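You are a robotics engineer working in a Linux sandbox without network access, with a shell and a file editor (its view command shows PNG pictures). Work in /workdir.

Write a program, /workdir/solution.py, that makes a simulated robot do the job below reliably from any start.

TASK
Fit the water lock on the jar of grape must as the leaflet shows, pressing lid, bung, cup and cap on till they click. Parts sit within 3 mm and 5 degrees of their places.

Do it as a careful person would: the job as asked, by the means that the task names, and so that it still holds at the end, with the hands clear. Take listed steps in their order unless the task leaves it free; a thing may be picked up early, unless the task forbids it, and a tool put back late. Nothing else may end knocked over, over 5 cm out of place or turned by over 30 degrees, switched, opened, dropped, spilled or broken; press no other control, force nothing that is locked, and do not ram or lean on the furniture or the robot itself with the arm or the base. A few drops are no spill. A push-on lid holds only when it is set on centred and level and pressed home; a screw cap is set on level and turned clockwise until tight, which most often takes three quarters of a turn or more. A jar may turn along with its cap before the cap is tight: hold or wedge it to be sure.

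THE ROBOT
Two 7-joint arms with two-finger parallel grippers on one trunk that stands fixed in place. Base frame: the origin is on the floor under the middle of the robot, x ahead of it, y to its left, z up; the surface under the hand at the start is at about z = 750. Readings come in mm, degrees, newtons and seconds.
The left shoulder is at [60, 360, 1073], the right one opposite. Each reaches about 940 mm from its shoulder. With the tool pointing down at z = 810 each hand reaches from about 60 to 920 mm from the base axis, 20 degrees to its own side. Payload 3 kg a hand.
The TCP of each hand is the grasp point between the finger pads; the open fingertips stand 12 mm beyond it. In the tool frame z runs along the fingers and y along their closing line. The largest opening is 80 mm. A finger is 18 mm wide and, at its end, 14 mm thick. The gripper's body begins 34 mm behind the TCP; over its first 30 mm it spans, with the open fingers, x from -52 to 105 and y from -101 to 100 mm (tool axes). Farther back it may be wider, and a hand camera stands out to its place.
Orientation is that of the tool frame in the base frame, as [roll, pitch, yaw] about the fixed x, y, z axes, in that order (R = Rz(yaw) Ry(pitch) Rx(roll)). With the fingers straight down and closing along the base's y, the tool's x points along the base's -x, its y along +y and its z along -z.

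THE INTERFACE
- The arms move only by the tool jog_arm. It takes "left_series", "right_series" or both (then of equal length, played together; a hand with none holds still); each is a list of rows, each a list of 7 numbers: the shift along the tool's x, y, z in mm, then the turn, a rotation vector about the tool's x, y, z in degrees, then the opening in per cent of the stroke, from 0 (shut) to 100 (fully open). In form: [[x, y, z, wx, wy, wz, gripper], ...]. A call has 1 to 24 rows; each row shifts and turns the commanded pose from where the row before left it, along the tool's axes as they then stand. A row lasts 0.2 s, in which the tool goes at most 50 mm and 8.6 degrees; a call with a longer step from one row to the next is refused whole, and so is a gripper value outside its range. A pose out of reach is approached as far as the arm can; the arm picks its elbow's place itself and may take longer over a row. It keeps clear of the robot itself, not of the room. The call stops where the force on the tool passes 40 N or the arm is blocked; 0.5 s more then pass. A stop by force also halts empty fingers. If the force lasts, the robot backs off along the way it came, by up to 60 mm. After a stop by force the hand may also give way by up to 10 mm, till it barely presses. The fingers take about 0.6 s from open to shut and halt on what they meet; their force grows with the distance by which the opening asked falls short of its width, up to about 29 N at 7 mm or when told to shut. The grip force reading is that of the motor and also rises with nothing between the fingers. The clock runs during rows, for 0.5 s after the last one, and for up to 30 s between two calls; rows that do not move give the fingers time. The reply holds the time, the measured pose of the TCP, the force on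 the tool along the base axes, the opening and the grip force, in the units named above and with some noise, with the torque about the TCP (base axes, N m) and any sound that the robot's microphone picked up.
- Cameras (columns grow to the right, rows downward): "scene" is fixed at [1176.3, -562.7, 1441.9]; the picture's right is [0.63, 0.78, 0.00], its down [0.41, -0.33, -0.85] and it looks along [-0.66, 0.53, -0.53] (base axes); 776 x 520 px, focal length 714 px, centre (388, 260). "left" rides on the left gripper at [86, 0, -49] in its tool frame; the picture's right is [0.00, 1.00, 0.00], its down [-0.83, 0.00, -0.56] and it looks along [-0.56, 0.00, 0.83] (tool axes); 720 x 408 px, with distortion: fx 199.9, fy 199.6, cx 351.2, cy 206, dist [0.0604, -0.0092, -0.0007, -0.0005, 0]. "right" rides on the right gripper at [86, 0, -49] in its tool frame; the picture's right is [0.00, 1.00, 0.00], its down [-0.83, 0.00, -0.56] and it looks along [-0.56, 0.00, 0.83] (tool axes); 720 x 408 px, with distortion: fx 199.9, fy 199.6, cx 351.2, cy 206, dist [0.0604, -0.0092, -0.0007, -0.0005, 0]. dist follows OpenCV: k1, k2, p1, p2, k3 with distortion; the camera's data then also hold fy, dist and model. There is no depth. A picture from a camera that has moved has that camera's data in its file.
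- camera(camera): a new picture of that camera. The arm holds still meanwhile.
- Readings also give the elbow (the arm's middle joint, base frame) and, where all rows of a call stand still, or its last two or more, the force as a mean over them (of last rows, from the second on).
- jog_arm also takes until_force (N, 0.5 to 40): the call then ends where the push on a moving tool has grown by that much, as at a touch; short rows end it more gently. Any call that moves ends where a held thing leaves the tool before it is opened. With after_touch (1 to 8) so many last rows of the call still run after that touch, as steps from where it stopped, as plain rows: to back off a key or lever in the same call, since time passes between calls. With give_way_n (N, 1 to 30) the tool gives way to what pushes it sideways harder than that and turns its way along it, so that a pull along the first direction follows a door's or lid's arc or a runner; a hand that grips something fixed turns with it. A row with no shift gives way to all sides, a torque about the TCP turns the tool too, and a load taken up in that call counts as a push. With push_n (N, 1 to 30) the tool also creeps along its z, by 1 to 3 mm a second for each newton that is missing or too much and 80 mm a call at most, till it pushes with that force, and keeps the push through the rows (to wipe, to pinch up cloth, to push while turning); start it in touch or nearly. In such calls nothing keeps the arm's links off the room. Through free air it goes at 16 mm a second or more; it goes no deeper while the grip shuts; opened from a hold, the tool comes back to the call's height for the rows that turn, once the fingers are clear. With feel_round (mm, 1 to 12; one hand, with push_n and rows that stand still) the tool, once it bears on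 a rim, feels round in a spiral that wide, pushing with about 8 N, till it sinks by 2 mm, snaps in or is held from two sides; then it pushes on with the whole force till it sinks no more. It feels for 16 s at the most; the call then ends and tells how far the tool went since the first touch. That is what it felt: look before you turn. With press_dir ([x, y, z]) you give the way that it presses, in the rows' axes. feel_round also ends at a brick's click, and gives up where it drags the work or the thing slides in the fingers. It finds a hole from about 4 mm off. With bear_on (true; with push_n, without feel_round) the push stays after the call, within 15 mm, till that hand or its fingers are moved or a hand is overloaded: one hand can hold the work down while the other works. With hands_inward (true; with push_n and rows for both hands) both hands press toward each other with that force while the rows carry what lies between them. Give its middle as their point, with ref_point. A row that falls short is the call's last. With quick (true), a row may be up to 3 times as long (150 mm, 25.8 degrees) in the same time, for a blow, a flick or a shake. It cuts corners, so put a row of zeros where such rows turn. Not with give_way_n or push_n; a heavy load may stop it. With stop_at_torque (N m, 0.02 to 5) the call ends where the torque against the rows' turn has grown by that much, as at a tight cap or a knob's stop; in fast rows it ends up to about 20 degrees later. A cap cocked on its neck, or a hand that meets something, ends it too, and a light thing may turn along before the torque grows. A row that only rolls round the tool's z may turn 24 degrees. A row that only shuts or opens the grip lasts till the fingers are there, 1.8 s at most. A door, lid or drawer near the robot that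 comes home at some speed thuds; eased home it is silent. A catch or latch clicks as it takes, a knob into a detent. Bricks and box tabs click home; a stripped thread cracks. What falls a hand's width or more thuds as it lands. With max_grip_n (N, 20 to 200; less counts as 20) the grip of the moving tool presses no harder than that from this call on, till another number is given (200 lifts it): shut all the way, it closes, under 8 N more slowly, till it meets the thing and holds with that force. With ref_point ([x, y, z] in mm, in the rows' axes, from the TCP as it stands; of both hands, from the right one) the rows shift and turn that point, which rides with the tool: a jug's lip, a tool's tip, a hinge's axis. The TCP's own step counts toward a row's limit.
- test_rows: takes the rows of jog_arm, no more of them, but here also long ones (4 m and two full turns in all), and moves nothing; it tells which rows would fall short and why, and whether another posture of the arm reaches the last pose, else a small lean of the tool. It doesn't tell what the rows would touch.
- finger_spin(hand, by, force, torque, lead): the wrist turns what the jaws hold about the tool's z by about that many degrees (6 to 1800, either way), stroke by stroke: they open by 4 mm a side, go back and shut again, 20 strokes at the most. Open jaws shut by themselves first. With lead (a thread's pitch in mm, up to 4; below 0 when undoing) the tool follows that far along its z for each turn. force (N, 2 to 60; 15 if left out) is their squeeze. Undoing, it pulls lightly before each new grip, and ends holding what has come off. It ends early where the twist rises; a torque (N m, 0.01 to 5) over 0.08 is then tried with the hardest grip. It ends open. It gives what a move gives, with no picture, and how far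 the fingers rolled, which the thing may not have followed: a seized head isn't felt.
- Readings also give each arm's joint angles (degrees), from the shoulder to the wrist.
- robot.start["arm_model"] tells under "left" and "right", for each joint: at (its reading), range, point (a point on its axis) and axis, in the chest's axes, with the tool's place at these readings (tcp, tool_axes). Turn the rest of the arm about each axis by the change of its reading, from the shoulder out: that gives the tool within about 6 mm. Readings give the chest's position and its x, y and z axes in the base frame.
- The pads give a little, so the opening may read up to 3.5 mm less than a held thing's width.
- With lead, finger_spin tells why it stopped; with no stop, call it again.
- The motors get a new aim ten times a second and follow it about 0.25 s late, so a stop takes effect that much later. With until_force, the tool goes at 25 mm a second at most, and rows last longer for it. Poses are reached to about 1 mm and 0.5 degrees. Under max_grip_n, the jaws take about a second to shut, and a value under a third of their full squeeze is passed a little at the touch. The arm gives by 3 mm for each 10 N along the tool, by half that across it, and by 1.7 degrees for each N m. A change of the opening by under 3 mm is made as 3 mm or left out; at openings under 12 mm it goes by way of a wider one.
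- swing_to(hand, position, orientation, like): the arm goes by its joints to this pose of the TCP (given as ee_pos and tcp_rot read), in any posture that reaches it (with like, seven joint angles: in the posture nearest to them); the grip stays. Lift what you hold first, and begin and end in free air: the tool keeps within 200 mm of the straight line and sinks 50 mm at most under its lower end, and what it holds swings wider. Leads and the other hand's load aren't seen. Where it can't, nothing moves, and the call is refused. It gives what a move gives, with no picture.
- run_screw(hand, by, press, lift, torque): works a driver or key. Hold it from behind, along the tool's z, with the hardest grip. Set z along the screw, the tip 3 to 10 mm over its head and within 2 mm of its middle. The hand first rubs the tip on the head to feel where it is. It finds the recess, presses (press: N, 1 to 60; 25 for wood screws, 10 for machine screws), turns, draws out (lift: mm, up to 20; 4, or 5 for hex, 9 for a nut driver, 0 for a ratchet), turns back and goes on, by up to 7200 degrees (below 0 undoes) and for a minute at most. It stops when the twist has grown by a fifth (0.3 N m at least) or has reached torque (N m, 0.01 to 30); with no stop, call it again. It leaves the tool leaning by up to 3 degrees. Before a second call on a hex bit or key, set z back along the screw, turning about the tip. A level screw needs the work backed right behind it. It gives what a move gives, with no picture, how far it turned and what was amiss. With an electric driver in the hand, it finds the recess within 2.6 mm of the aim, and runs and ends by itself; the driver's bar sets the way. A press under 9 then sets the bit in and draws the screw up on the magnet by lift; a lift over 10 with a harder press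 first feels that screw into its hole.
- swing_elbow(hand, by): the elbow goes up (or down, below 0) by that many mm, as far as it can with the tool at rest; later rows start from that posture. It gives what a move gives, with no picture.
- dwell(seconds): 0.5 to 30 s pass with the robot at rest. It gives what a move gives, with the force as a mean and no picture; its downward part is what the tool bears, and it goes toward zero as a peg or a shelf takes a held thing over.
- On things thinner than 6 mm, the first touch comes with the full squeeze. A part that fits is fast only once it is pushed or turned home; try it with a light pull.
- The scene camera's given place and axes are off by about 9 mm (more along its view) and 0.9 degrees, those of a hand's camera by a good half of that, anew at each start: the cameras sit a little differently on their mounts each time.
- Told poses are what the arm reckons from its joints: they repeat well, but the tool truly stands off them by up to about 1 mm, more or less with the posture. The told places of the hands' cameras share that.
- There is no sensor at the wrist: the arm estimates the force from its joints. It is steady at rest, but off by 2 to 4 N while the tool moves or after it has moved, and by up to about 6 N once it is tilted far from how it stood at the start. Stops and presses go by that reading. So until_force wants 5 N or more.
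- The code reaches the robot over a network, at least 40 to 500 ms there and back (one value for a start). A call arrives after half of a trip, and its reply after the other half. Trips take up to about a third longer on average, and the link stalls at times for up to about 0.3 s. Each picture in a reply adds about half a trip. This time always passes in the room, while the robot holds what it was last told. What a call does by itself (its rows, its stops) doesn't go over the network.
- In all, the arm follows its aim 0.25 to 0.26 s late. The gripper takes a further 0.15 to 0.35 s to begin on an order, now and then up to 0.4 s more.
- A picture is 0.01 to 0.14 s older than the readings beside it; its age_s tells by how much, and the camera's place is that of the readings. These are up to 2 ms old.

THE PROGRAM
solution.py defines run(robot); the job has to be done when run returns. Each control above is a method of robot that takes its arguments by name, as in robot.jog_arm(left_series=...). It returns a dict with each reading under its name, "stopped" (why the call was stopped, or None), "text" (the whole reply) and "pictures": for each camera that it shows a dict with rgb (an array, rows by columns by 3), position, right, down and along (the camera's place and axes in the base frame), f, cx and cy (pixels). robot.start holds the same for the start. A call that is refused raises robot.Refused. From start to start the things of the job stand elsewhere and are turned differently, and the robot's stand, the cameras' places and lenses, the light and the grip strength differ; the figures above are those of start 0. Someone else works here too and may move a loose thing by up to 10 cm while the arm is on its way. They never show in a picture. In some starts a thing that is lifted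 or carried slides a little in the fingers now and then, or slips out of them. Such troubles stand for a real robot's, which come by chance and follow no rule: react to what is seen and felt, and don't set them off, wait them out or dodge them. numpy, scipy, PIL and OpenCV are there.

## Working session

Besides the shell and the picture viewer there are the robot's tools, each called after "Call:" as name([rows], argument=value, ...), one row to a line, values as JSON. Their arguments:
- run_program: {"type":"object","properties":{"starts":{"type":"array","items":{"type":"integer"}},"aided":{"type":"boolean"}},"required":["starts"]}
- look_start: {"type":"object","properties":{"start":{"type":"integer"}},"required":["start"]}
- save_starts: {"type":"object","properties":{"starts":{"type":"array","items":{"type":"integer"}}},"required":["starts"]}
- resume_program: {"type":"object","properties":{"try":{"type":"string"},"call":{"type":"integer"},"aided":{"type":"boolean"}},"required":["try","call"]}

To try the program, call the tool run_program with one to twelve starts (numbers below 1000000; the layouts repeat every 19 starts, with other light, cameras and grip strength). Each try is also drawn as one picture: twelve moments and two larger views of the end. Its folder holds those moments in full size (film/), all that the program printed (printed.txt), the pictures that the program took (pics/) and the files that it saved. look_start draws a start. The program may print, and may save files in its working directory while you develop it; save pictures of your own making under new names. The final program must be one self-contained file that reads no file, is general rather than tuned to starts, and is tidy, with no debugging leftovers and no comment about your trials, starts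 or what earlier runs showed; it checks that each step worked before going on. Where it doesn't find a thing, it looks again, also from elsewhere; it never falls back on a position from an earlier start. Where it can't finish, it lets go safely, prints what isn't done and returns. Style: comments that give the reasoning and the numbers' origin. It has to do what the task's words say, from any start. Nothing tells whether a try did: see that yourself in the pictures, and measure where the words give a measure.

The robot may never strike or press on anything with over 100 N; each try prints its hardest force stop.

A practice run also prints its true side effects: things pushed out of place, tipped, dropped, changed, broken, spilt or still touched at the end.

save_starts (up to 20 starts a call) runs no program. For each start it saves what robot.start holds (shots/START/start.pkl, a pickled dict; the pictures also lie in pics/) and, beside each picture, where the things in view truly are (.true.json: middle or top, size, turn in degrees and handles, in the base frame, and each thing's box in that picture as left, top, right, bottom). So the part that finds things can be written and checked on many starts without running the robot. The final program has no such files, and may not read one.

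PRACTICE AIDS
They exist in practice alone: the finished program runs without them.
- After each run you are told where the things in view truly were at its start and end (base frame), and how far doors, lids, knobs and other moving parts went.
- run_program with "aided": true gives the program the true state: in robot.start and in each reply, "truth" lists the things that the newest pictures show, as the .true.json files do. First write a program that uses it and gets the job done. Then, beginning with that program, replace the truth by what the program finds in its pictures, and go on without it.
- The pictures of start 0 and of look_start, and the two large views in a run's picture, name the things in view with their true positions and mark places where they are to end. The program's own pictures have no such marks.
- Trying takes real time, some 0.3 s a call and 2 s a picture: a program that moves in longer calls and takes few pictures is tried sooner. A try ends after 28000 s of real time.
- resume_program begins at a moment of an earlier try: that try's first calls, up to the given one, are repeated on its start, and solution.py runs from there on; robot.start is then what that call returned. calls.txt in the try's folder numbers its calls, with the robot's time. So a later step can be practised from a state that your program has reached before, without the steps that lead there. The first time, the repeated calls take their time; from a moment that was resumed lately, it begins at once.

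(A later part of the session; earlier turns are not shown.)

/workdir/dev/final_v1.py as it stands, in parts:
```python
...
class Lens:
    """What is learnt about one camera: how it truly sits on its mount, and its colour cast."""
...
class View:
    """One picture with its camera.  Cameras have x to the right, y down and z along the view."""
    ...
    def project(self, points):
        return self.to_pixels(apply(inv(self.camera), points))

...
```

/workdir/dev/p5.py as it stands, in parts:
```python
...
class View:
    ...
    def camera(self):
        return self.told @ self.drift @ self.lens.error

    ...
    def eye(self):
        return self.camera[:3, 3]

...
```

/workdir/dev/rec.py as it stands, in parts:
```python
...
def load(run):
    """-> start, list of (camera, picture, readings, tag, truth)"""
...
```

View /workdir/dev/v.png

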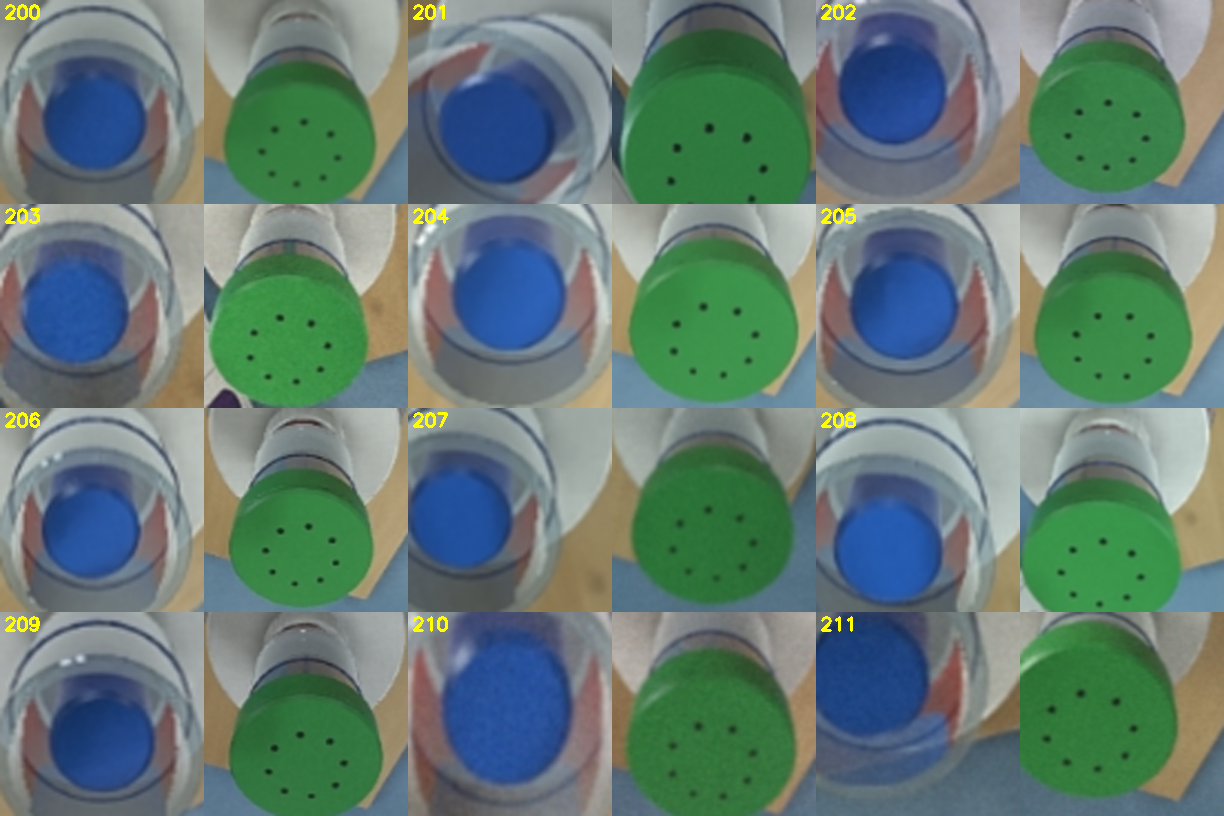

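Call:
run_program(starts=[212,213,214,215,216,217,218,233,235,237])

```text
start 212: the program ran to its end; ended at 395 s after 289 calls; force stops 0; side effects: none; picture: runs/025_start212/film.png
truly, at the start (base frame, mm): water lock bell middle [658.0, -316.0, 778.0], turned 35.0 degrees; collared lid middle [560.0, -299.0, 772.0], turned -36.0 degrees; rubber bung middle [630.0, -21.0, 771.0], turned -172.0 degrees; water lock cup middle [491.0, 74.0, 779.0], turned 26.0 degrees; vented cap middle [694.0, 0.0, 765.0], turned 10.0 degrees; water lock leaflet middle [334.0, -359.0, 883.0], turned 92.0 degrees; jar of grape must middle [570.0, -125.0, 840.0], turned 90.0 degrees; wine board middle [590.0, -125.0, 768.0], turned 90.0 degrees
truly, at the end (base frame, mm): water lock bell middle [570.0, -127.0, 979.0], turned 94.0 degrees; collared lid middle [570.0, -125.0, 928.0], turned -109.0 degrees; rubber bung middle [570.0, -125.0, 941.0], turned -63.0 degrees; water lock cup middle [570.0, -125.0, 969.0], turned 18.0 degrees; vented cap middle [570.0, -125.0, 1006.0], turned 95.0 degrees; water lock leaflet middle [334.0, -359.0, 883.0], turned 92.0 degrees
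The lid is fitted.
The bung is fitted.
The cup is fitted.
The bell is fitted.
The cap is fitted.
The water lock is fitted.

start 213: the program ran to its end; ended at 2447 s after 1691 calls; force stops 0; side effects: none; picture: runs/025_start213/film.png
truly, at the start (base frame, mm): water lock bell middle [798.0, -201.0, 761.0], turned -90.0 degrees; collared lid middle [585.0, -270.0, 772.0], turned 90.0 degrees; rubber bung middle [716.0, -184.0, 771.0], turned -29.0 degrees; water lock cup middle [607.0, 31.0, 779.0], turned 154.0 degrees; vented cap middle [768.0, -66.0, 765.0], turned 26.0 degrees; water lock leaflet middle [365.0, -387.0, 883.0], turned 87.0 degrees; jar of grape must middle [620.0, -125.0, 840.0], turned 90.0 degrees; wine board middle [640.0, -125.0, 768.0], turned 90.0 degrees
truly, at the end (base frame, mm): water lock bell middle [629.0, -120.0, 978.0], turned 45.0 degrees; collared lid middle [629.0, -123.0, 928.0], turned 73.0 degrees; rubber bung middle [629.0, -124.0, 941.0], turned 44.0 degrees; water lock cup middle [629.0, -124.0, 969.0], turned 140.0 degrees; vented cap middle [629.0, -124.0, 1006.0], turned 78.0 degrees; water lock leaflet middle [365.0, -387.0, 883.0], turned 87.0 degrees
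Moving the bell to a better place.
Trouble: the lift of the bell stopped in row 12 (right hand): the held thing left the tool; the commanded pose is now the measured one.
Moving the bell to a better place.
The lid is fitted.
The bung is fitted.
The cup is fitted.
Turning the bell over.
The bell is fitted.
Moving the cap to a better place.
Trouble: the lift of the cap stopped in row 2 (right hand): the force on the tool changed by as much as was asked; the commanded pose now lies on the row's line, as far along as the tool got.
Trouble: the lift of the cap stopped in row 2 (right hand): the force on the tool changed by as much as was asked; the commanded pose now lies on the row's line, as far along as the tool got.
Not done: cap not fitted.

start 214: the program ran to its end; ended at 497 s after 358 calls; force stops 0; side effects: none; picture: runs/025_start214/film.png
truly, at the start (base frame, mm): water lock bell middle [678.0, -121.0, 778.0], turned -70.0 degrees; collared lid middle [682.0, -244.0, 772.0], turned 126.0 degrees; rubber bung middle [643.0, 16.0, 771.0], turned 89.0 degrees; water lock cup middle [512.0, 140.0, 779.0], turned 117.0 degrees; vented cap middle [699.0, 84.0, 765.0], turned -23.0 degrees; jar of grape must middle [570.0, -75.0, 840.0], turned 90.0 degrees; water lock leaflet middle [323.0, -365.0, 883.0], turned 86.0 degrees; wine board middle [590.0, -75.0, 768.0], turned 90.0 degrees
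truly, at the end (base frame, mm): water lock bell middle [571.0, -74.0, 979.0], turned -70.0 degrees; collared lid middle [570.0, -75.0, 928.0], turned 112.0 degrees; rubber bung middle [570.0, -75.0, 941.0], turned 146.0 degrees; water lock cup middle [570.0, -75.0, 969.0], turned -24.0 degrees; vented cap middle [570.0, -75.0, 1006.0], turned 35.0 degrees; water lock leaflet middle [323.0, -365.0, 883.0], turned 86.0 degrees
Moving the cup to a better place.
The lid is fitted.
The bung is fitted.
The cup is fitted.
The bell is fitted.
The cap is fitted.
The water lock is fitted.

start 215: the program ran to its end; ended at 498 s after 411 calls; force stops 0; side effects: none; picture: runs/025_start215/film.png
truly, at the start (base frame, mm): water lock bell middle [715.0, -70.0, 778.0], turned 81.0 degrees; collared lid middle [731.0, -187.0, 771.0], turned 135.0 degrees; rubber bung middle [621.0, -217.0, 771.0], turned 39.0 degrees; water lock cup middle [478.0, 186.0, 779.0], turned -144.0 degrees; vented cap middle [726.0, 13.0, 764.0], turned -166.0 degrees; water lock leaflet middle [338.0, -359.0, 883.0], turned 92.0 degrees; jar of grape must middle [570.0, -25.0, 840.0], turned 90.0 degrees; wine board middle [590.0, -25.0, 768.0], turned 90.0 degrees
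truly, at the end (base frame, mm): water lock bell middle [571.0, -25.0, 979.0], turned -38.0 degrees; collared lid middle [571.0, -25.0, 928.0], turned 150.0 degrees; rubber bung middle [571.0, -25.0, 941.0], turned -21.0 degrees; water lock cup middle [571.0, -25.0, 969.0], turned 3.0 degrees; vented cap middle [571.0, -25.0, 1006.0], turned -152.0 degrees; water lock leaflet middle [338.0, -359.0, 883.0], turned 92.0 degrees
Moving the cup to a better place.
The lid is fitted.
Trouble: the bung is not where it was seen.
The bung is fitted.
The cup is fitted.
The bell is fitted.
The cap is fitted.
The water lock is fitted.

start 216: the program ran to its end; ended at 473 s after 392 calls; force stops 0; side effects: none; picture: runs/025_start216/film.png
truly, at the start (base frame, mm): water lock bell middle [510.0, 167.0, 761.0], turned -88.0 degrees; collared lid middle [707.0, 107.0, 772.0], turned -152.0 degrees; rubber bung middle [559.0, 9.0, 771.0], turned -43.0 degrees; water lock cup middle [779.0, -117.0, 779.0], turned -22.0 degrees; vented cap middle [624.0, -133.0, 765.0], turned 157.0 degrees; jar of grape must middle [680.0, -25.0, 840.0], turned -90.0 degrees
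truly, at the end (base frame, mm): water lock bell middle [680.0, -26.0, 979.0], turned 166.0 degrees; collared lid middle [680.0, -25.0, 928.0], turned 149.0 degrees; rubber bung middle [680.0, -25.0, 941.0], turned -2.0 degrees; water lock cup middle [680.0, -25.0, 969.0], turned -72.0 degrees; vented cap middle [680.0, -25.0, 1006.0], turned 168.0 degrees
Moving the cup to a better place.
The lid is fitted.
The bung is fitted.
The cup is fitted.
The bell is fitted.
The cap is fitted.
The water lock is fitted.

start 217: the program ran to its end; ended at 427 s after 301 calls; force stops 0; side effects: none; picture: runs/025_start217/film.png
truly, at the start (base frame, mm): water lock bell middle [715.0, -200.0, 778.0], turned 178.0 degrees; collared lid middle [563.0, -284.0, 772.0], turned -81.0 degrees; rubber bung middle [635.0, 38.0, 771.0], turned 103.0 degrees; water lock cup middle [517.0, 87.0, 779.0], turned -76.0 degrees; vented cap middle [679.0, -29.0, 765.0], turned -111.0 degrees; jar of grape must middle [570.0, -75.0, 840.0], turned 90.0 degrees; water lock leaflet middle [319.0, -369.0, 883.0], turned 92.0 degrees; wine board middle [590.0, -75.0, 768.0], turned 90.0 degrees
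truly, at the end (base frame, mm): water lock bell middle [571.0, -74.0, 979.0], turned -121.0 degrees; collared lid middle [570.0, -75.0, 928.0], turned -157.0 degrees; rubber bung middle [570.0, -75.0, 941.0], turned -144.0 degrees; water lock cup middle [570.0, -75.0, 969.0], turned 62.0 degrees; vented cap middle [570.0, -75.0, 1006.0], turned -35.0 degrees; water lock leaflet middle [319.0, -369.0, 883.0], turned 92.0 degrees
The lid is fitted.
The bung is fitted.
The cup is fitted.
The bell is fitted.
The cap is fitted.
The water lock is fitted.

start 218: the program ran to its end; ended at 445 s after 360 calls; force stops 0; side effects: none; picture: runs/025_start218/film.png
truly, at the start (base frame, mm): water lock bell middle [533.0, 112.0, 778.0], turned 51.0 degrees; collared lid middle [678.0, 160.0, 772.0], turned -85.0 degrees; rubber bung middle [609.0, -167.0, 771.0], turned -22.0 degrees; water lock cup middle [759.0, -168.0, 779.0], turned -175.0 degrees; vented cap middle [523.0, -122.0, 763.0], turned -142.0 degrees; jar of grape must middle [680.0, -25.0, 840.0], turned -90.0 degrees
truly, at the end (base frame, mm): water lock bell middle [680.0, -25.0, 979.0], turned 157.0 degrees; collared lid middle [681.0, -25.0, 928.0], turned -177.0 degrees; rubber bung middle [681.0, -25.0, 941.0], turned -43.0 degrees; water lock cup middle [681.0, -25.0, 969.0], turned -51.0 degrees; vented cap middle [681.0, -25.0, 1006.0], turned -94.0 degrees
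The lid is fitted.
The bung is fitted.
The cup is fitted.
The bell is fitted.
Trouble: the cap is not where it was seen.
The cap is fitted.
The water lock is fitted.

start 233: the program ran to its end; ended at 480 s after 376 calls; force stops 0; side effects: none; picture: runs/025_start233/film.png
truly, at the start (base frame, mm): water lock bell middle [678.0, -121.0, 778.0], turned -70.0 degrees; collared lid middle [682.0, -244.0, 772.0], turned 126.0 degrees; rubber bung middle [643.0, 16.0, 771.0], turned 89.0 degrees; water lock cup middle [512.0, 140.0, 779.0], turned 117.0 degrees; vented cap middle [699.0, 84.0, 765.0], turned -23.0 degrees; jar of grape must middle [570.0, -75.0, 840.0], turned 90.0 degrees; wine board middle [590.0, -75.0, 768.0], turned 90.0 degrees; water lock leaflet middle [323.0, -364.0, 883.0], turned 86.0 degrees
truly, at the end (base frame, mm): water lock bell middle [569.0, -77.0, 979.0], turned -69.0 degrees; collared lid middle [570.0, -76.0, 928.0], turned -178.0 degrees; rubber bung middle [570.0, -76.0, 941.0], turned 148.0 degrees; water lock cup middle [570.0, -76.0, 969.0], turned -20.0 degrees; vented cap middle [570.0, -76.0, 1006.0], turned -115.0 degrees; water lock leaflet middle [323.0, -364.0, 883.0], turned 86.0 degrees
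Moving the cup to a better place.
The lid is fitted.
The bung is fitted.
The cup is fitted.
The bell is fitted.
The cap is fitted.
The water lock is fitted.

start 235: the program ran to its end; ended at 511 s after 394 calls; force stops 0; side effects: none; picture: runs/025_start235/film.png
truly, at the start (base frame, mm): water lock bell middle [510.0, 167.0, 761.0], turned -88.0 degrees; collared lid middle [707.0, 107.0, 772.0], turned -152.0 degrees; rubber bung middle [559.0, 9.0, 771.0], turned -43.0 degrees; water lock cup middle [779.0, -117.0, 779.0], turned -22.0 degrees; vented cap middle [624.0, -133.0, 765.0], turned 157.0 degrees; jar of grape must middle [680.0, -25.0, 840.0], turned -90.0 degrees; wine board middle [660.0, -25.0, 768.0], turned -90.0 degrees
truly, at the end (base frame, mm): water lock bell middle [681.0, -25.0, 979.0], turned 170.0 degrees; collared lid middle [681.0, -25.0, 928.0], turned 134.0 degrees; rubber bung middle [681.0, -25.0, 941.0], turned -16.0 degrees; water lock cup middle [681.0, -25.0, 969.0], turned -93.0 degrees; vented cap middle [681.0, -25.0, 1006.0], turned -141.0 degrees
Moving the cup to a better place.
The lid is fitted.
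The bung is fitted.
The cup is fitted.
The bell is fitted.
The cap is fitted.
The water lock is fitted.

start 237: the program ran to its end; ended at 422 s after 326 calls; force stops 0; side effects: none; picture: runs/025_start237/film.png
truly, at the start (base frame, mm): water lock bell middle [533.0, 112.0, 778.0], turned 51.0 degrees; collared lid middle [678.0, 160.0, 772.0], turned -85.0 degrees; rubber bung middle [609.0, -167.0, 771.0], turned -22.0 degrees; water lock cup middle [759.0, -168.0, 779.0], turned -175.0 degrees; vented cap middle [523.0, -122.0, 763.0], turned -142.0 degrees; jar of grape must middle [680.0, -25.0, 840.0], turned -90.0 degrees; wine board middle [660.0, -25.0, 768.0], turned -90.0 degrees; water lock leaflet middle [934.0, 276.0, 883.0], turned -93.0 degrees
truly, at the end (base frame, mm): water lock bell middle [678.0, -25.0, 979.0], turned 132.0 degrees; collared lid middle [680.0, -25.0, 928.0], turned -149.0 degrees; rubber bung middle [680.0, -25.0, 941.0], turned -42.0 degrees; water lock cup middle [680.0, -25.0, 969.0], turned -49.0 degrees; vented cap middle [680.0, -25.0, 1006.0], turned 44.0 degrees
The lid is fitted.
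The bung is fitted.
The cup is fitted.
The bell is fitted.
The cap is fitted.
The water lock is fitted.
```

View /workdir/runs/025_start213/film.png

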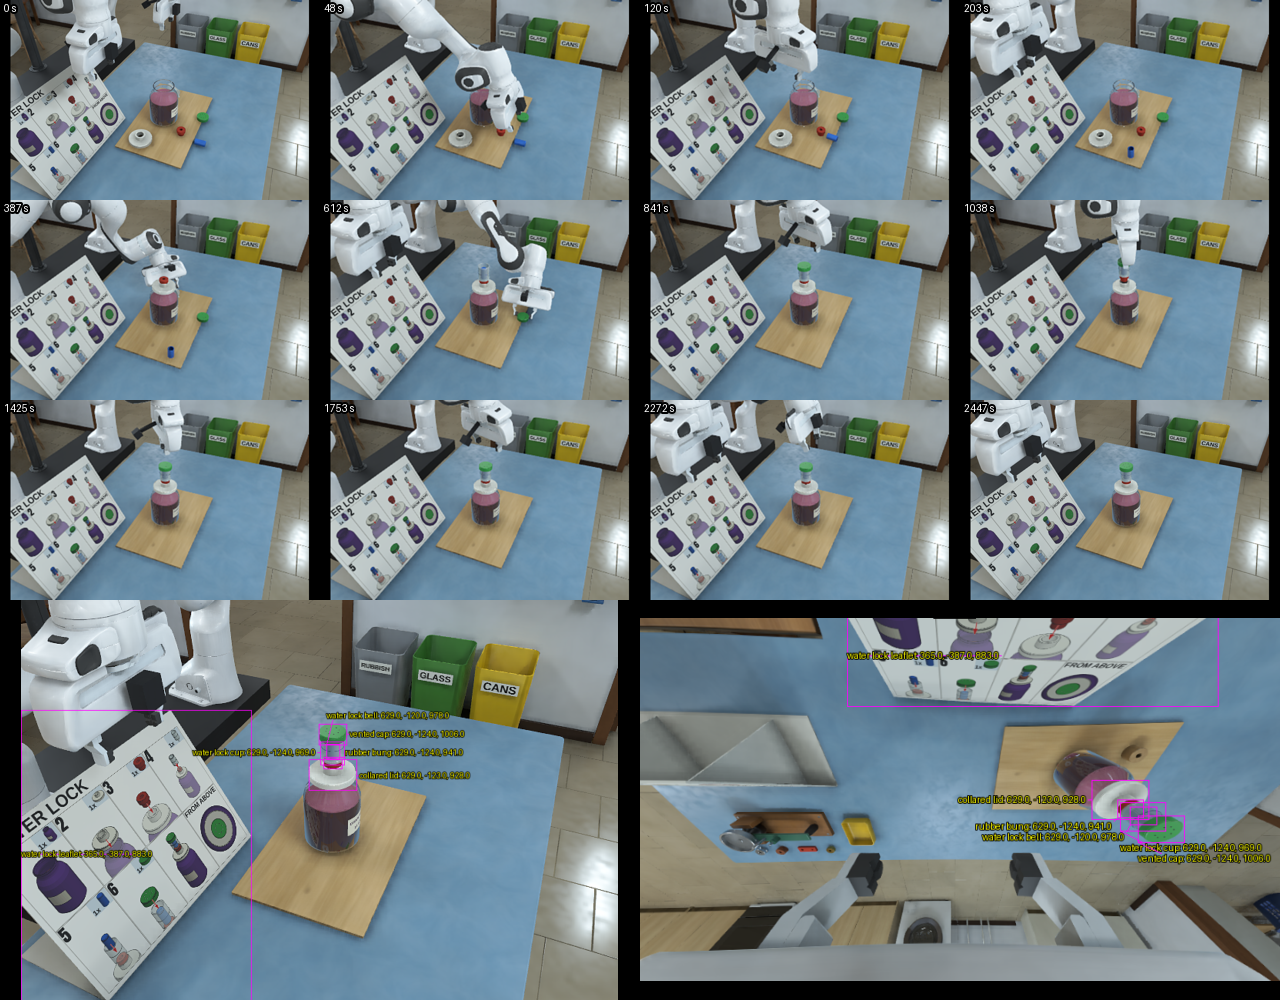

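```bash
cd /workdir; cat runs/025_start213/printed.txt; awk '{print $4}' runs/025_start213/calls.txt | sort | uniq -c; ls runs/025_start213/pics | grep -c png; python - <<'E'
import glob,json,numpy as np
for f in sorted(glob.glob('/workdir/runs/025_start213/pics/*.json'),key=lambda f:int(f.split('/')[-1].split('_')[0])):
    p=json.load(open(f)); print(f.split('/')[-1][:-5].replace('right','r').replace('left','l'),np.round(p['position']).astype(int).tolist(),end=' ')
E
```

```text
Moving the bell to a better place.
Trouble: the lift of the bell stopped in row 12 (right hand): the held thing left the tool; the commanded pose is now the measured one.
Moving the bell to a better place.
The lid is fitted.
The bung is fitted.
The cup is fitted.
Turning the bell over.
The bell is fitted.
Moving the cap to a better place.
Trouble: the lift of the cap stopped in row 2 (right hand): the force on the tool changed by as much as was asked; the commanded pose now lies on the row's line, as far along as the tool got.
Trouble: the lift of the cap stopped in row 2 (right hand): the force on the tool changed by as much as was asked; the commanded pose now lies on the row's line, as far along as the tool got.
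Not done: cap not fitted.
    244 camera
   1134 jog_arm
    313 swing_to
247
000_l [445, 124, 1106] 000_scene [944, -894, 1525] 000_r [427, -336, 1147] 005_l [470, -24, 1140] 010_l [610, 115, 1130] 015_l [741, -55, 1140] 023_r [469, -224, 1139] 028_r [609, -364, 1130] 033_r [740, -194, 1139] 041_r [671, -204, 888] 049_r [902, -197, 874] 051_r [900, -199, 841] 058_r [901, -199, 819] 077_l [471, -24, 1140] 082_l [611, 116, 1130] 087_l [741, -54, 1139] 094_r [470, -224, 1140] 099_r [610, -364, 1130] 104_r [740, -194, 1140] 111_r [596, -186, 939] 119_r [878, -208, 864] 121_r [877, -210, 832] 127_r [878, -212, 810] 134_r [877, -211, 865] 142_r [700, -336, 946] 156_l [471, -24, 1140] 161_l [611, 116, 1130] 165_l [742, -54, 1139] 172_r [470, -224, 1139] 176_r [610, -365, 1130] 181_r [740, -194, 1140] 188_r [510, -313, 890] 190_r [510, -312, 857] 196_r [510, -313, 834] 203_r [509, -312, 890] 212_r [582, -135, 1049] 216_r [538, -146, 1028] 220_r [537, -147, 1009] 234_r [539, -124, 1053] 238_r [592, -199, 1053] 246_r [792, -238, 876] 248_r [790, -237, 844] 252_r [790, -238, 822] 259_r [791, -239, 876] 267_r [578, -149, 1049] 271_r [539, -170, 1033] 276_r [539, -171, 1014] 291_r [540, -123, 1064] 295_r [593, -198, 1064] 301_r [593, 44, 934] 303_r [590, 43, 901] 310_r [591, 43, 880] 316_r [591, 43, 934] 327_r [666, -151, 1050] 334_r [703, -175, 1040] 338_r [705, -175, 1022] 356_r [540, -127, 1120] 360_r [592, -202, 1119] 367_r [803, -322, 897] 369_r [801, -320, 865] 375_r [802, -321, 842] 382_r [803, -320, 897] 393_r [364, -86, 1100] 407_l [451, 49, 1186] 417_l [654, -142, 1140] 422_l [694, -165, 1128] 426_l [695, -164, 1110] 445_l [577, -124, 1121] 449_l [606, -82, 1121] 456_l [772, -99, 923] 458_l [771, -95, 891] 464_l [770, -94, 868] 471_l [771, -94, 922] 476_l [542, 160, 915] 489_l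 [472, -23, 1139] 493_l [612, 117, 1130] 497_l [742, -52, 1139] 503_r [471, -223, 1140] 507_r [611, -362, 1130] 511_r [741, -193, 1140] 518_r [510, 93, 869] 520_r [509, 92, 836] 526_r [508, 92, 814] 532_r [508, 92, 870] 540_r [586, -145, 1123] 544_r [545, -166, 1100] 549_r [546, -166, 1082] 562_r [540, -121, 1124] 567_r [593, -196, 1122] 583_r [539, -124, 1125] 587_r [592, -199, 1124] 604_r [540, -124, 1124] 608_r [592, -199, 1124] 621_r [539, -123, 1123] 626_r [592, -198, 1123] 630_r [660, -198, 1120] 632_r [662, -200, 1083] 638_r [662, -199, 1061] 644_r [662, -199, 1116] 649_r [640, -157, 1122] 653_r [662, -197, 1099] 657_r [663, -196, 1082] 675_r [541, -124, 1123] 679_r [594, -198, 1122] 696_r [540, -123, 1123] 700_r [593, -199, 1124] 715_r [540, -123, 1123] 719_r [593, -197, 1123] 733_r [541, -122, 1123] 737_r [594, -198, 1124] 741_r [642, -206, 1120] 743_r [644, -207, 1082] 749_r [643, -207, 1063] 755_r [642, -207, 1119] 761_r [587, -144, 1124] 768_r [548, -166, 1101] 776_r [548, -166, 1084] 788_r [543, -121, 1118] 792_r [596, -196, 1118] 808_r [541, -122, 1124] 813_r [594, -197, 1124] 826_r [542, -122, 1124] 830_r [594, -196, 1123] 846_r [542, -122, 1124] 850_r [594, -197, 1124] 855_r [696, -164, 1119] 857_r [697, -166, 1084] 863_r [697, -164, 1064] 869_r [698, -165, 1119] 874_r [650, -149, 1124] 879_r [682, -182, 1102] 883_r [682, -182, 1084] 897_r [544, -123, 1118] 901_r [596, -197, 1118] 915_r [543, -121, 1124] 919_r [595, -196, 1123] 935_r [542, -121, 1123] 939_r [595, -196, 1123] 956_r [542, -121, 1122] 960_r [595, -197, 1123] 964_r [665, -194, 1120] 966_r [667, -197, 1082] 972_r [667, -196, 1061] 985_l [474, -20, 1139] 989_l [614, 119, 1130] 993_l [745, -51, 1139] 1000_r [474, -222, 1140] 1004_r [614, -361, 1130] 1008_r [743, -191, 1140] 1013_r [544, -121, 1124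] 1017_r [597, -197, 1124] 1021_r [543, -122, 1124] 1025_r [596, -196, 1124] 1041_r [543, -121, 1124] 1045_r [595, -196, 1124] 1062_r [543, -121, 1123] 1066_r [596, -196, 1123] 1082_r [544, -120, 1123] 1086_r [596, -195, 1123] 1090_r [645, -203, 1119] 1092_r [647, -206, 1083] 1098_r [647, -205, 1061] 1105_r [647, -204, 1116] 1111_r [588, -143, 1123] 1118_r [551, -164, 1099] 1122_r [551, -164, 1082] 1138_r [547, -118, 1121] 1142_r [599, -194, 1122] 1158_r [544, -120, 1125] 1162_r [596, -196, 1124] 1179_r [544, -120, 1123] 1183_r [596, -195, 1123] 1199_r [544, -120, 1123] 1203_r [597, -195, 1123] 1207_r [685, -179, 1120] 1209_r [686, -183, 1083] 1215_r [685, -184, 1061] 1228_l [476, -20, 1140] 1232_l [615, 119, 1130] 1236_l [745, -50, 1139] 1242_r [475, -221, 1140] 1246_r [615, -360, 1130] 1250_r [745, -191, 1140] 1255_r [545, -120, 1123] 1259_r [598, -196, 1124] 1263_r [544, -120, 1124] 1267_r [597, -196, 1124] 1283_r [544, -120, 1125] 1288_r [597, -195, 1125] 1304_r [544, -120, 1123] 1308_r [597, -195, 1123] 1324_r [545, -120, 1123] 1328_r [598, -195, 1123] 1334_l [545, -73, 1091] 1336_l [546, -72, 1060] 1341_l [547, -72, 1038] 1347_l [547, -72, 1093] 1353_l [592, -87, 1097] 1357_l [562, -52, 1075] 1362_l [561, -54, 1056] 1378_l [549, -120, 1123] 1382_l [601, -45, 1122] 1401_l [549, -119, 1124] 1405_l [602, -43, 1124] 1422_l [549, -119, 1123] 1426_l [602, -44, 1122] 1445_l [549, -120, 1123] 1449_l [601, -44, 1122] 1453_l [549, -72, 1090] 1455_l [547, -73, 1056] 1461_l [548, -73, 1034] 1467_l [547, -73, 1090] 1474_l [594, -86, 1090] 1479_l [563, -54, 1070] 1483_l [562, -54, 1052] 1500_l [550, -121, 1123] 1504_l [601, -46, 1123] 1523_l [549, -119, 1124] 1527_l [602, -44, 1124] 1546_l [549, -119, 1123] 1550_l [602, -45, 1122] 1569_l [549, -120, 1123] 1573_l [601, -46, 1123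] 1577_l [582, -39, 1087] 1579_l [581, -40, 1055] 1585_l [581, -39, 1033] 1591_l [582, -38, 1088] 1597_l [595, -86, 1089] 1602_l [562, -54, 1068] 1606_l [562, -54, 1050] 1621_l [550, -121, 1123] 1625_l [602, -46, 1123] 1645_l [550, -120, 1124] 1649_l [603, -45, 1124] 1668_l [550, -121, 1122] 1672_l [602, -46, 1122] 1691_l [550, -121, 1122] 1695_l [603, -47, 1122] 1699_l [566, -54, 1089] 1701_l [564, -55, 1057] 1707_l [563, -55, 1034] 1713_l [564, -56, 1089] 1721_l [596, -86, 1091] 1725_l [564, -54, 1070] 1729_l [564, -54, 1052] 1746_l [550, -121, 1123] 1750_l [603, -47, 1122] 
```

```bash
cd /workdir/dev; cat > t_pics.py <<'E'
import sys,glob,json,cv2,numpy as np
import final_v1 as S
run=glob.glob('/workdir/runs/*'+sys.argv[1])[-1]; c=np.array(eval(sys.argv[2]),float); half=int(sys.argv[3]); tiles=[]
for n in sys.argv[4:]:
    f=glob.glob(f'{run}/pics/{int(n):03d}_*.png')[0]
    p=json.load(open(f[:-4]+'.json')); p['rgb']=cv2.imread(f); v=S.View(p,S.Lens())
    px=v.project(c[None])[0]
    t=cv2.resize(cv2.getRectSubPix(p['rgb'],(2*half,2*half),tuple(map(float,px))),(320,320),interpolation=cv2.INTER_CUBIC)
    cv2.putText(t,n,(4,18),0,0.6,(0,255,255),2); tiles.append(t)
tiles+=[0*tiles[0]]*(-len(tiles)%4)
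cv2.imwrite('v.png',np.vstack([np.hstack(tiles[i:i+4]) for i in range(0,len(tiles),4)]))
E
python t_pics.py start213 "(621,-125,985)" 70 445 449 540 544 549 562 567 583 604 621 675 1746; sed -n '505,610p' ../runs/025_start213/calls.txt | tr '\n' ';' | sed 's/ s / /g; s/jog_arm/j/g; s/swing_to/s/g'
```

```text
505 746.6 j;506 747.5 j;507 749.2 j;508 750.9 s;509 752.2 j;510 753.2 j;511 753.4 camera;512 756.3 s;513 757.2 j;514 758.1 j;515 758.3 camera;516 760.4 s;517 762.1 j;518 763.0 j;519 764.2 j;520 765.2 j;521 766.1 j;522 767.0 j;523 769.9 j;524 772.2 j;525 774.5 j;526 776.7 j;527 777.9 j;528 779.8 s;529 781.1 j;530 782.2 j;531 782.4 camera;532 785.3 s;533 786.2 j;534 787.1 j;535 787.2 camera;536 789.3 s;537 791.0 j;538 791.9 j;539 793.0 j;540 793.9 j;541 794.9 j;542 795.8 j;543 798.9 j;544 801.2 j;545 803.6 j;546 805.9 j;547 807.0 j;548 809.0 s;549 810.7 j;550 811.6 j;551 811.8 camera;552 814.7 s;553 815.7 j;554 816.6 j;555 816.8 camera;556 818.9 s;557 820.4 j;558 821.3 j;559 822.4 j;560 825.6 j;561 827.9 j;562 830.1 j;563 832.4 j;564 833.6 j;565 835.5 s;566 837.4 j;567 838.3 j;568 838.5 camera;569 841.4 s;570 842.3 j;571 843.2 j;572 843.4 camera;573 849.1 s;574 850.4 j;575 851.3 j;576 851.5 camera;577 853.7 j;578 853.9 camera;579 855.8 j;580 856.7 j;581 857.7 j;582 858.6 j;583 859.4 j;584 859.6 camera;585 861.5 j;586 862.5 j;587 865.6 j;588 866.5 j;589 867.4 j;590 867.6 camera;591 868.8 s;592 870.0 j;593 870.9 j;594 871.8 j;595 872.0 camera;596 873.6 j;597 874.5 j;598 875.4 j;599 875.8 camera;600 876.9 j;601 877.9 j;602 878.8 j;603 879.0 camera;604 880.4 j;605 881.2 j;606 882.1 j;607 883.1 j;608 884.9 j;609 887.8 j;610 890.1 j;
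```

View /workdir/dev/v.png

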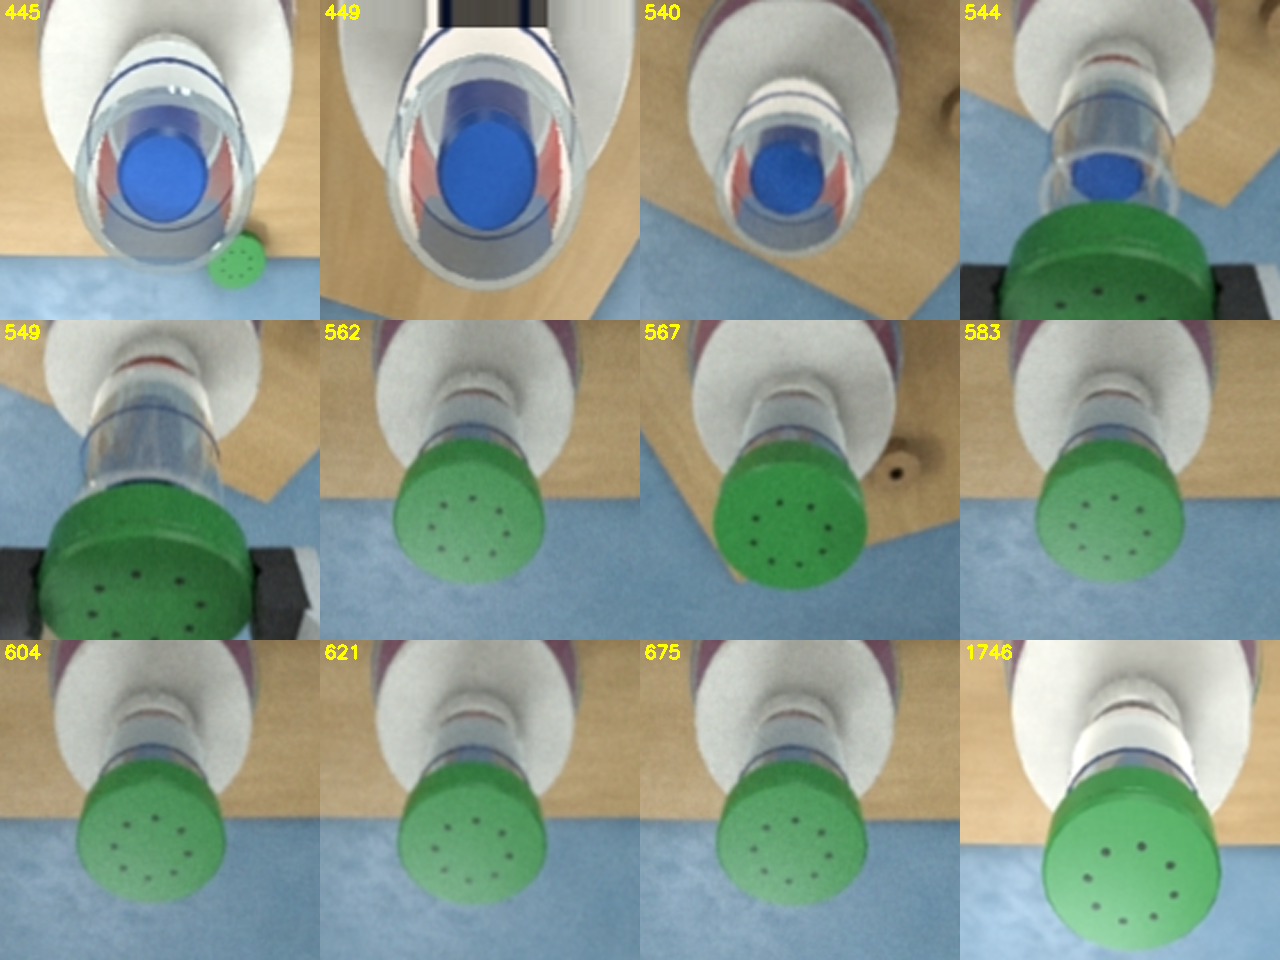

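```bash
cd /workdir; sed -n '486,512p' runs/025_start213/calls.txt | tr '\n' ';'; cat > solution.py <<'E'
def run(robot):
    print(robot.start["text"])
    print([(t["name"], t["centre"], t.get("tilt")) for t in robot.start.get("truth") or []])
E
```

```text
486 710.6 s jog_arm;487 711.5 s jog_arm;488 712.4 s jog_arm;489 713.3 s jog_arm;490 713.6 s camera;491 715.1 s jog_arm;492 716.0 s jog_arm;493 716.9 s jog_arm;494 717.1 s camera;495 718.3 s jog_arm;496 719.1 s jog_arm;497 720.0 s jog_arm;498 720.2 s camera;499 721.4 s jog_arm;500 723.2 s jog_arm;501 737.6 s jog_arm;502 739.9 s jog_arm;503 742.2 s jog_arm;504 744.5 s jog_arm;505 746.6 s jog_arm;506 747.5 s jog_arm;507 749.2 s jog_arm;508 750.9 s swing_to;509 752.2 s jog_arm;510 753.2 s jog_arm;511 753.4 s camera;512 756.3 s swing_to;
```

```bash
cd /workdir; cat > solution.py <<'E'
def run(robot):
    print(robot.start["text"][:900])
    r=robot.camera(camera="scene")
    print([(t["name"], t["centre"], t.get("tilt")) for t in r.get("truth") or []])
    d=robot.start
    import numpy as np
    from scipy.spatial.transform import Rotation
    down=(-np.eye(3)[2]@Rotation.from_euler("xyz",d["right_tcp_rot"],degrees=True).as_matrix()).tolist()
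    for n in (16,24,30):
        r=robot.jog_arm(right_series=[[0,0,0,0,0,0,0]]*8,push_n=n,press_dir=down)
        print(n,r["right_ee_pos"],r["right_wrist_force"],r["right_finger_gap"],[l for l in r["text"].splitlines() if "heard" in l or "snap" in l])
    r=robot.camera(camera="scene")
    print([(t["name"], t["centre"], t.get("tilt")) for t in r.get("truth") or []])
E
```

```text
(no output)
```

Call:
resume_program(try="025_start213", call=501, aided=true)

```text
start 213: the program ran to its end; ended at 746 s after 5 calls; force stops 0; side effects: lock cap is still touched; picture: runs/026_start213/film.png
truly, at the start (base frame, mm): water lock bell middle [798.0, -201.0, 761.0], turned -90.0 degrees; collared lid middle [585.0, -270.0, 772.0], turned 90.0 degrees; rubber bung middle [716.0, -184.0, 771.0], turned -29.0 degrees; water lock cup middle [607.0, 31.0, 779.0], turned 154.0 degrees; vented cap middle [768.0, -66.0, 765.0], turned 26.0 degrees; water lock leaflet middle [365.0, -387.0, 883.0], turned 87.0 degrees; jar of grape must middle [620.0, -125.0, 840.0], turned 90.0 degrees; wine board middle [640.0, -125.0, 768.0], turned 90.0 degrees
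truly, at the end (base frame, mm): water lock bell middle [622.0, -124.0, 978.0], turned -130.0 degrees; collared lid middle [620.0, -124.0, 928.0], turned 73.0 degrees; rubber bung middle [621.0, -124.0, 941.0], turned -131.0 degrees; water lock cup middle [621.0, -123.0, 969.0], turned -34.0 degrees; vented cap middle [621.0, -122.0, 1005.0], turned -95.0 degrees; jar of grape must middle [620.0, -125.0, 840.0], turned 91.0 degrees; wine board middle [640.0, -125.0, 768.0], turned 90.0 degrees; water lock leaflet middle [365.0, -387.0, 883.0], turned 87.0 degrees
time_s: 737.6
left_ee_pos: [508.7, 470.8, 1179.4]
left_tcp_rot: [-179.8, 0.1, 179.7]
left_wrist_force: [1.7, -0.1, 1.0]
left_mean force: [1.23, -0.57, -0.27]
left_torque: [0.19, 0.22, -0.14]
left_finger_gap: 79.9
left_finger_force: 0.1
left_joint angles: [-13.3, -17.9, -0.6, 121.9, 0.0, 76.0, -14.1]
left_elbow: [42.0, 357.1, 1398.9]
right_ee_pos: [620.3, -122.9, 1015.3]
right_tcp_rot: [-179.1, -0.5, -151.1]
right_wrist_force: [0.8, -0.1, 0.4]
right_mean force: [-0.7, 1.39, 8.33]
right_torque: [-0.28, -0.33, -0.1]
right_finger_gap: 47.0
right_finger_force: 29.0
right_joint angles: [25.1, 13.5, -2.1, 109.2, -0.5, 57.7, -5.5]
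right_elbow: [201.1, -297.0, 1361.1]
right joints allow a turn about the tool's z of: [130.0, -210.0]
the right tool went since the first touch: [-0.7, 1.7, -0.5]
chest position: [0.2, -0.0, 1073.1]
chest axes: [[1.0, 0.0, 0.0], [0.0, 1.0, 0.0001], [0.0, -0.0001, 1.0]]
[('water lock bell', [621.0, -124.0, 980.0], 2), ('collared lid', [620.0, -125.0, 928.0], 0), ('rubber bung', [620.0, -125.0, 943.0], 2), ('water lock cup', [620.0, -124.0, 970.0], 2), ('vented cap', [620.0, -123.0, 1007.0], 1), ('jar of grape must', [620.0, -125.0, 840.0], 0), ('wine board', [640.0, -125.0, 768.0], 0), ('water lock leaflet', [365.0, -387.0, 883.0], 0)]
16 [621.1, -122.3, 1014.4] [-2.6, 0.8, 15.7] 47.0 []
24 [621.6, -121.8, 1013.9] [-1.9, 1.1, 24.5] 47.0 []
30 [621.0, -122.3, 1011.5] [-2.3, -3.9, 28.5] 47.0 []
[('water lock bell', [622.0, -124.0, 978.0], 1), ('collared lid', [620.0, -124.0, 928.0], 0), ('rubber bung', [620.0, -124.0, 941.0], 1), ('water lock cup', [621.0, -123.0, 969.0], 1), ('vented cap', [621.0, -122.0, 1005.0], 1), ('jar of grape must', [620.0, -125.0, 840.0], 0), ('wine board', [640.0, -125.0, 768.0], 0), ('water lock leaflet', [365.0, -387.0, 883.0], 0)]
```

```bash
cd /workdir; cat > solution.py <<'E'
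def run(robot):
    d=robot.start
    print([l for l in d["text"].splitlines() if "heard" in l or "stopped" in l or l.startswith("right_ee") or l.startswith("right_wrist")])
    r=robot.camera(camera="scene")
    print([(t["name"][-4:], t["centre"], t.get("tilt")) for t in r.get("truth") or []][:5])
E
awk '$1>=205 && $1<=330' runs/025_start213/calls.txt | tr '\n' ';' | sed 's/ s / /g; s/jog_arm/j/g; s/swing_to/s/g'; ls runs/026_start213; head -c 600 runs/026_start213/calls.txt
```

```text
205 312.1 s;206 313.8 s;207 315.1 s;208 316.4 j;209 317.4 j;210 317.6 camera;211 319.8 j;212 320.0 camera;213 321.9 j;214 322.8 j;215 323.7 j;216 323.9 camera;217 325.4 j;218 326.3 j;219 329.5 j;220 330.4 j;221 331.3 j;222 331.5 camera;223 333.5 s;224 335.7 s;225 337.9 s;226 339.0 s;227 340.1 j;228 341.0 j;229 341.9 j;230 342.1 camera;231 343.4 j;232 344.3 j;233 345.2 j;234 345.4 camera;235 346.5 j;236 347.5 j;237 348.4 j;238 348.5 camera;239 349.7 j;240 350.6 j;241 351.5 j;242 352.4 j;243 355.5 j;244 357.8 j;245 360.1 j;246 361.6 j;247 362.6 j;248 364.2 j;249 366.0 s;250 367.5 j;251 368.5 j;252 368.7 camera;253 371.7 s;254 372.6 j;255 373.5 j;256 373.7 camera;257 377.1 s;258 378.9 s;259 380.0 s;260 381.3 j;261 382.2 j;262 382.4 camera;263 384.7 j;264 384.9 camera;265 386.8 j;266 387.7 j;267 388.6 j;268 389.5 j;269 390.4 j;270 390.6 camera;271 392.4 j;272 393.3 j;273 396.5 j;274 397.4 j;275 398.3 j;276 398.5 camera;277 401.4 s;278 403.3 s;279 406.0 s;280 407.1 s;281 408.3 j;282 409.2 j;283 410.1 j;284 410.9 j;285 411.8 j;286 412.0 camera;287 413.6 j;288 414.5 j;289 415.4 j;290 416.3 j;291 417.2 j;292 418.2 j;293 418.4 camera;294 419.8 j;295 420.7 j;296 421.6 j;297 421.8 camera;298 423.4 j;299 424.2 j;300 425.1 j;301 426.1 j;302 428.0 j;303 446.7 j;304 449.1 j;305 451.4 j;306 453.5 j;307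 454.4 j;308 456.1 j;309 459.1 s;310 461.9 s;311 462.9 s;312 464.2 j;313 465.1 j;314 465.4 camera;315 468.3 s;316 469.2 j;317 470.2 j;318 470.4 camera;319 473.7 s;320 475.9 s;321 478.2 s;322 479.7 j;323 480.6 j;324 480.8 camera;325 483.1 j;326 483.3 camera;327 485.2 j;328 486.1 j;329 487.1 j;330 488.2 j;calls.txt
film
film.png
pics
printed.txt
solution.py
1 1.4 s swing_to
2 3.1 s swing_to
3 4.0 s jog_arm
4 4.9 s jog_arm
5 5.1 s camera
6 8.2 s swing_to
7 9.1 s jog_arm
8 10.0 s jog_arm
9 10.2 s camera
10 12.9 s swing_to
11 13.8 s jog_arm
12 14.9 s jog_arm
13 15.1 s camera
14 17.4 s swing_to
15 19.7 s swing_to
16 21.6 s swing_to
17 22.5 s jog_arm
18 23.5 s jog_arm
19 23.7 s camera
20 26.8 s swing_to
21 27.7 s jog_arm
22 28.6 s jog_arm
23 28.8 s camera
24 31.4 s swing_to
25 32.4 s jog_arm
26 33.2 s jog_arm
27 33.4 s camera
28 42.1 s swing_to
29 44.8 s swing_to
30 46.1 s swing_to
31 47.0 s jog_arm
32 47.9 s jog_arm
33 48.1 s camera
34 54.2 s swing_t
```

Call:
resume_program(try="025_start213", call=500, aided=true)

```text
start 213: the program ran to its end; ended at 724 s after 1 calls; force stops 0; side effects: lock cap is still touched; picture: runs/027_start213/film.png
truly, at the start (base frame, mm): water lock bell middle [798.0, -201.0, 761.0], turned -90.0 degrees; collared lid middle [585.0, -270.0, 772.0], turned 90.0 degrees; rubber bung middle [716.0, -184.0, 771.0], turned -29.0 degrees; water lock cup middle [607.0, 31.0, 779.0], turned 154.0 degrees; vented cap middle [768.0, -66.0, 765.0], turned 26.0 degrees; water lock leaflet middle [365.0, -387.0, 883.0], turned 87.0 degrees; jar of grape must middle [620.0, -125.0, 840.0], turned 90.0 degrees; wine board middle [640.0, -125.0, 768.0], turned 90.0 degrees
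truly, at the end (base frame, mm): water lock bell middle [621.0, -126.0, 979.0], turned -133.0 degrees; collared lid middle [620.0, -125.0, 928.0], turned 72.0 degrees; rubber bung middle [620.0, -125.0, 941.0], turned -133.0 degrees; water lock cup middle [620.0, -125.0, 969.0], turned -36.0 degrees; vented cap middle [621.0, -125.0, 1014.0], turned -96.0 degrees; jar of grape must middle [620.0, -125.0, 840.0], turned 90.0 degrees; wine board middle [640.0, -125.0, 768.0], turned 90.0 degrees; water lock leaflet middle [365.0, -387.0, 883.0], turned 87.0 degrees
['right_ee_pos: [620.9, -124.6, 1022.3]', 'right_wrist_force: [0.4, 0.8, 2.4]', "stopped in row 5 (right hand): the force on the tool changed by as much as was asked; the commanded pose now lies on the row's line, as far along as the tool got"]
[('bell', [621.0, -126.0, 979.0], 0), (' lid', [620.0, -125.0, 928.0], 0), ('bung', [620.0, -125.0, 941.0], 0), (' cup', [620.0, -125.0, 969.0], 0), (' cap', [621.0, -125.0, 1014.0], 3)]
```

```bash
cd /workdir; python - <<'E'
L=[l.split() for l in open('runs/025_start213/calls.txt')]
t0=0; out=[]
for n,t,_,c in L:
    n=int(n); t=float(t); d=t-t0; t0=t
    if n>=498:
        if c=='camera': out.append(f'C{n}')
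        elif c=='swing_to': out.append('s')
        elif d>1.95: out.append(f'{d:.1f}')
        else: out.append('.')
s=' '.join(out).replace('. ','.').replace('s ','s')
print(s[:4200])
E
```

```text
C498 ..14.4 2.3 2.3 2.3 2.1 ..s..C511 s..C515 s......2.9 2.3 2.3 2.2 .s..C531 s..C535 s......3.1 2.3 2.4 2.3 .s..C551 s..C555 s...3.2 2.3 2.2 2.3 .s..C568 s..C572 s..C576 2.2 C578 .....C584 ..3.1 ..C590 s...C595 ...C599 ...C603 .....2.9 2.3 2.4 2.3 2.1 ..ss..C620 s..C624 s......3.0 2.3 2.3 2.3 .s..C640 s..C644 s2.1 ....3.1 2.3 2.3 2.3 .s..C659 s..C663 s...3.3 2.3 2.3 2.3 .s..C676 s..C680 s..C684 2.3 C686 .....C692 2.0 .3.0 ..C698 s....C704 ......C711 ......C718 .2.6 2.3 2.3 2.3 2.7 ..s..C730 s..C734 s......3.2 2.2 2.4 2.2 .s..C750 s..C754 s...3.3 2.3 2.3 2.2 .s..C767 s..C771 s......3.1 2.3 2.3 2.3 .s..C787 s..C791 s..C795 2.2 C797 .....C803 2.0 .3.1 ..C809 s...C814 ....C819 ...C823 ..2.7 2.3 2.3 2.4 2.1 ..ss..C837 s..C841 s...3.2 2.3 2.3 2.3 .s..C854 s..C858 s......3.0 2.4 2.2 2.4 .s..C874 s..C878 s......3.1 2.3 2.3 2.3 .s..C894 s..C898 s..C902 2.3 C904 .....C910 2.2 .....ssss..C923 s..C927 s..C931 sss2.1 .C937 s..C941 s..C945 ss..C950 s..C954 s..C958 s..C962 s......3.0 2.3 2.3 2.3 .s..C978 s..C982 s......2.9 2.3 2.3 2.3 .s..C998 s..C1002 s......2.8 2.5 2.2 2.4 .s..C1018 s..C1022 s..C1026 2.2 C1028 .....C1034 2.0 .3.1 ..C1040 s....C1046 ......C1053 ...C1057 .....2.9 2.3 2.3 2.3 2.1 ..s..C1073 s..C1077 s......3.0 2.3 2.3 2.3 .s..C1093 s..C1097 s......3.0 2.3 2.3 2.3 .s..C1113 s..C1117 s......2.9 2.3 2.3 2.3 .s..C1133 s..C1137 s..C1141 2.2 C1143 .....C1149 2.3 .....sss..C1161 s..C1165 s..C1169 sss2.1 .C1175 s..C1179 s..C1183 ss..C1188 s..C1192 s..C1196 s..C1200 s......3.2 2.3 2.3 2.3 .s..C1216 s..C1220 s......3.0 2.3 2.4 2.3 .s..C1236 s..C1240 s......3.1 2.3 2.3 2.3 .s..C1256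 s..C1260 sss..C1266 2.2 C1268 ....C1273 2.3 .3.1 ..C1279 s...C1284 ...C1288 ....C1293 ....2.7 2.4 2.3 2.3 2.1 ..ss..C1309 s..C1313 ss......3.4 2.3 2.3 2.3 .sss..C1332 s..C1336 ss...3.2 2.3 2.4 2.3 .sss..C1352 s..C1356 ss......3.3 2.2 2.3 2.4 .sss..C1375 s..C1379 s..C1383 2.2 C1385 .....C1391 2.1 .3.1 ..C1397 s.....C1404 ....C1409 ...C1413 ....2.8 2.3 2.3 2.3 2.6 ..ss..C1429 s..C1433 ss......3.4 2.4 2.3 2.3 .sss..C1452 s..C1456 ss......3.1 2.3 2.4 2.3 .sss..C1475 s..C1479 ss.....3.4 2.3 2.3 2.4 .sss..C1497 s..C1501 s..C1505 2.2 C1507 .....C1513 2.0 .3.1 ..C1519 s....C1525 ....C1530 ...C1534 ...2.2 2.4 2.3 2.3 2.1 ..ss..C1549 s..C1553 ss......3.4 2.3 2.3 2.3 .sss..C1572 s..C1576 ss......3.1 2.3 2.3 2.3 .sss..C1595 s..C1599 ss......3.3 2.3 2.3 2.3 .sss..C1618 s..C1622 s..C1626 2.2 C1628 .....C1634 ..3.1 ..C1640 s......C1648 ...C1652 ...C1656 ....2.6 2.3 2.3 2.3 2.2 ..ss..C1672 s..C1676 ss......3.3 2.3 2.3 2.3 .ss
```

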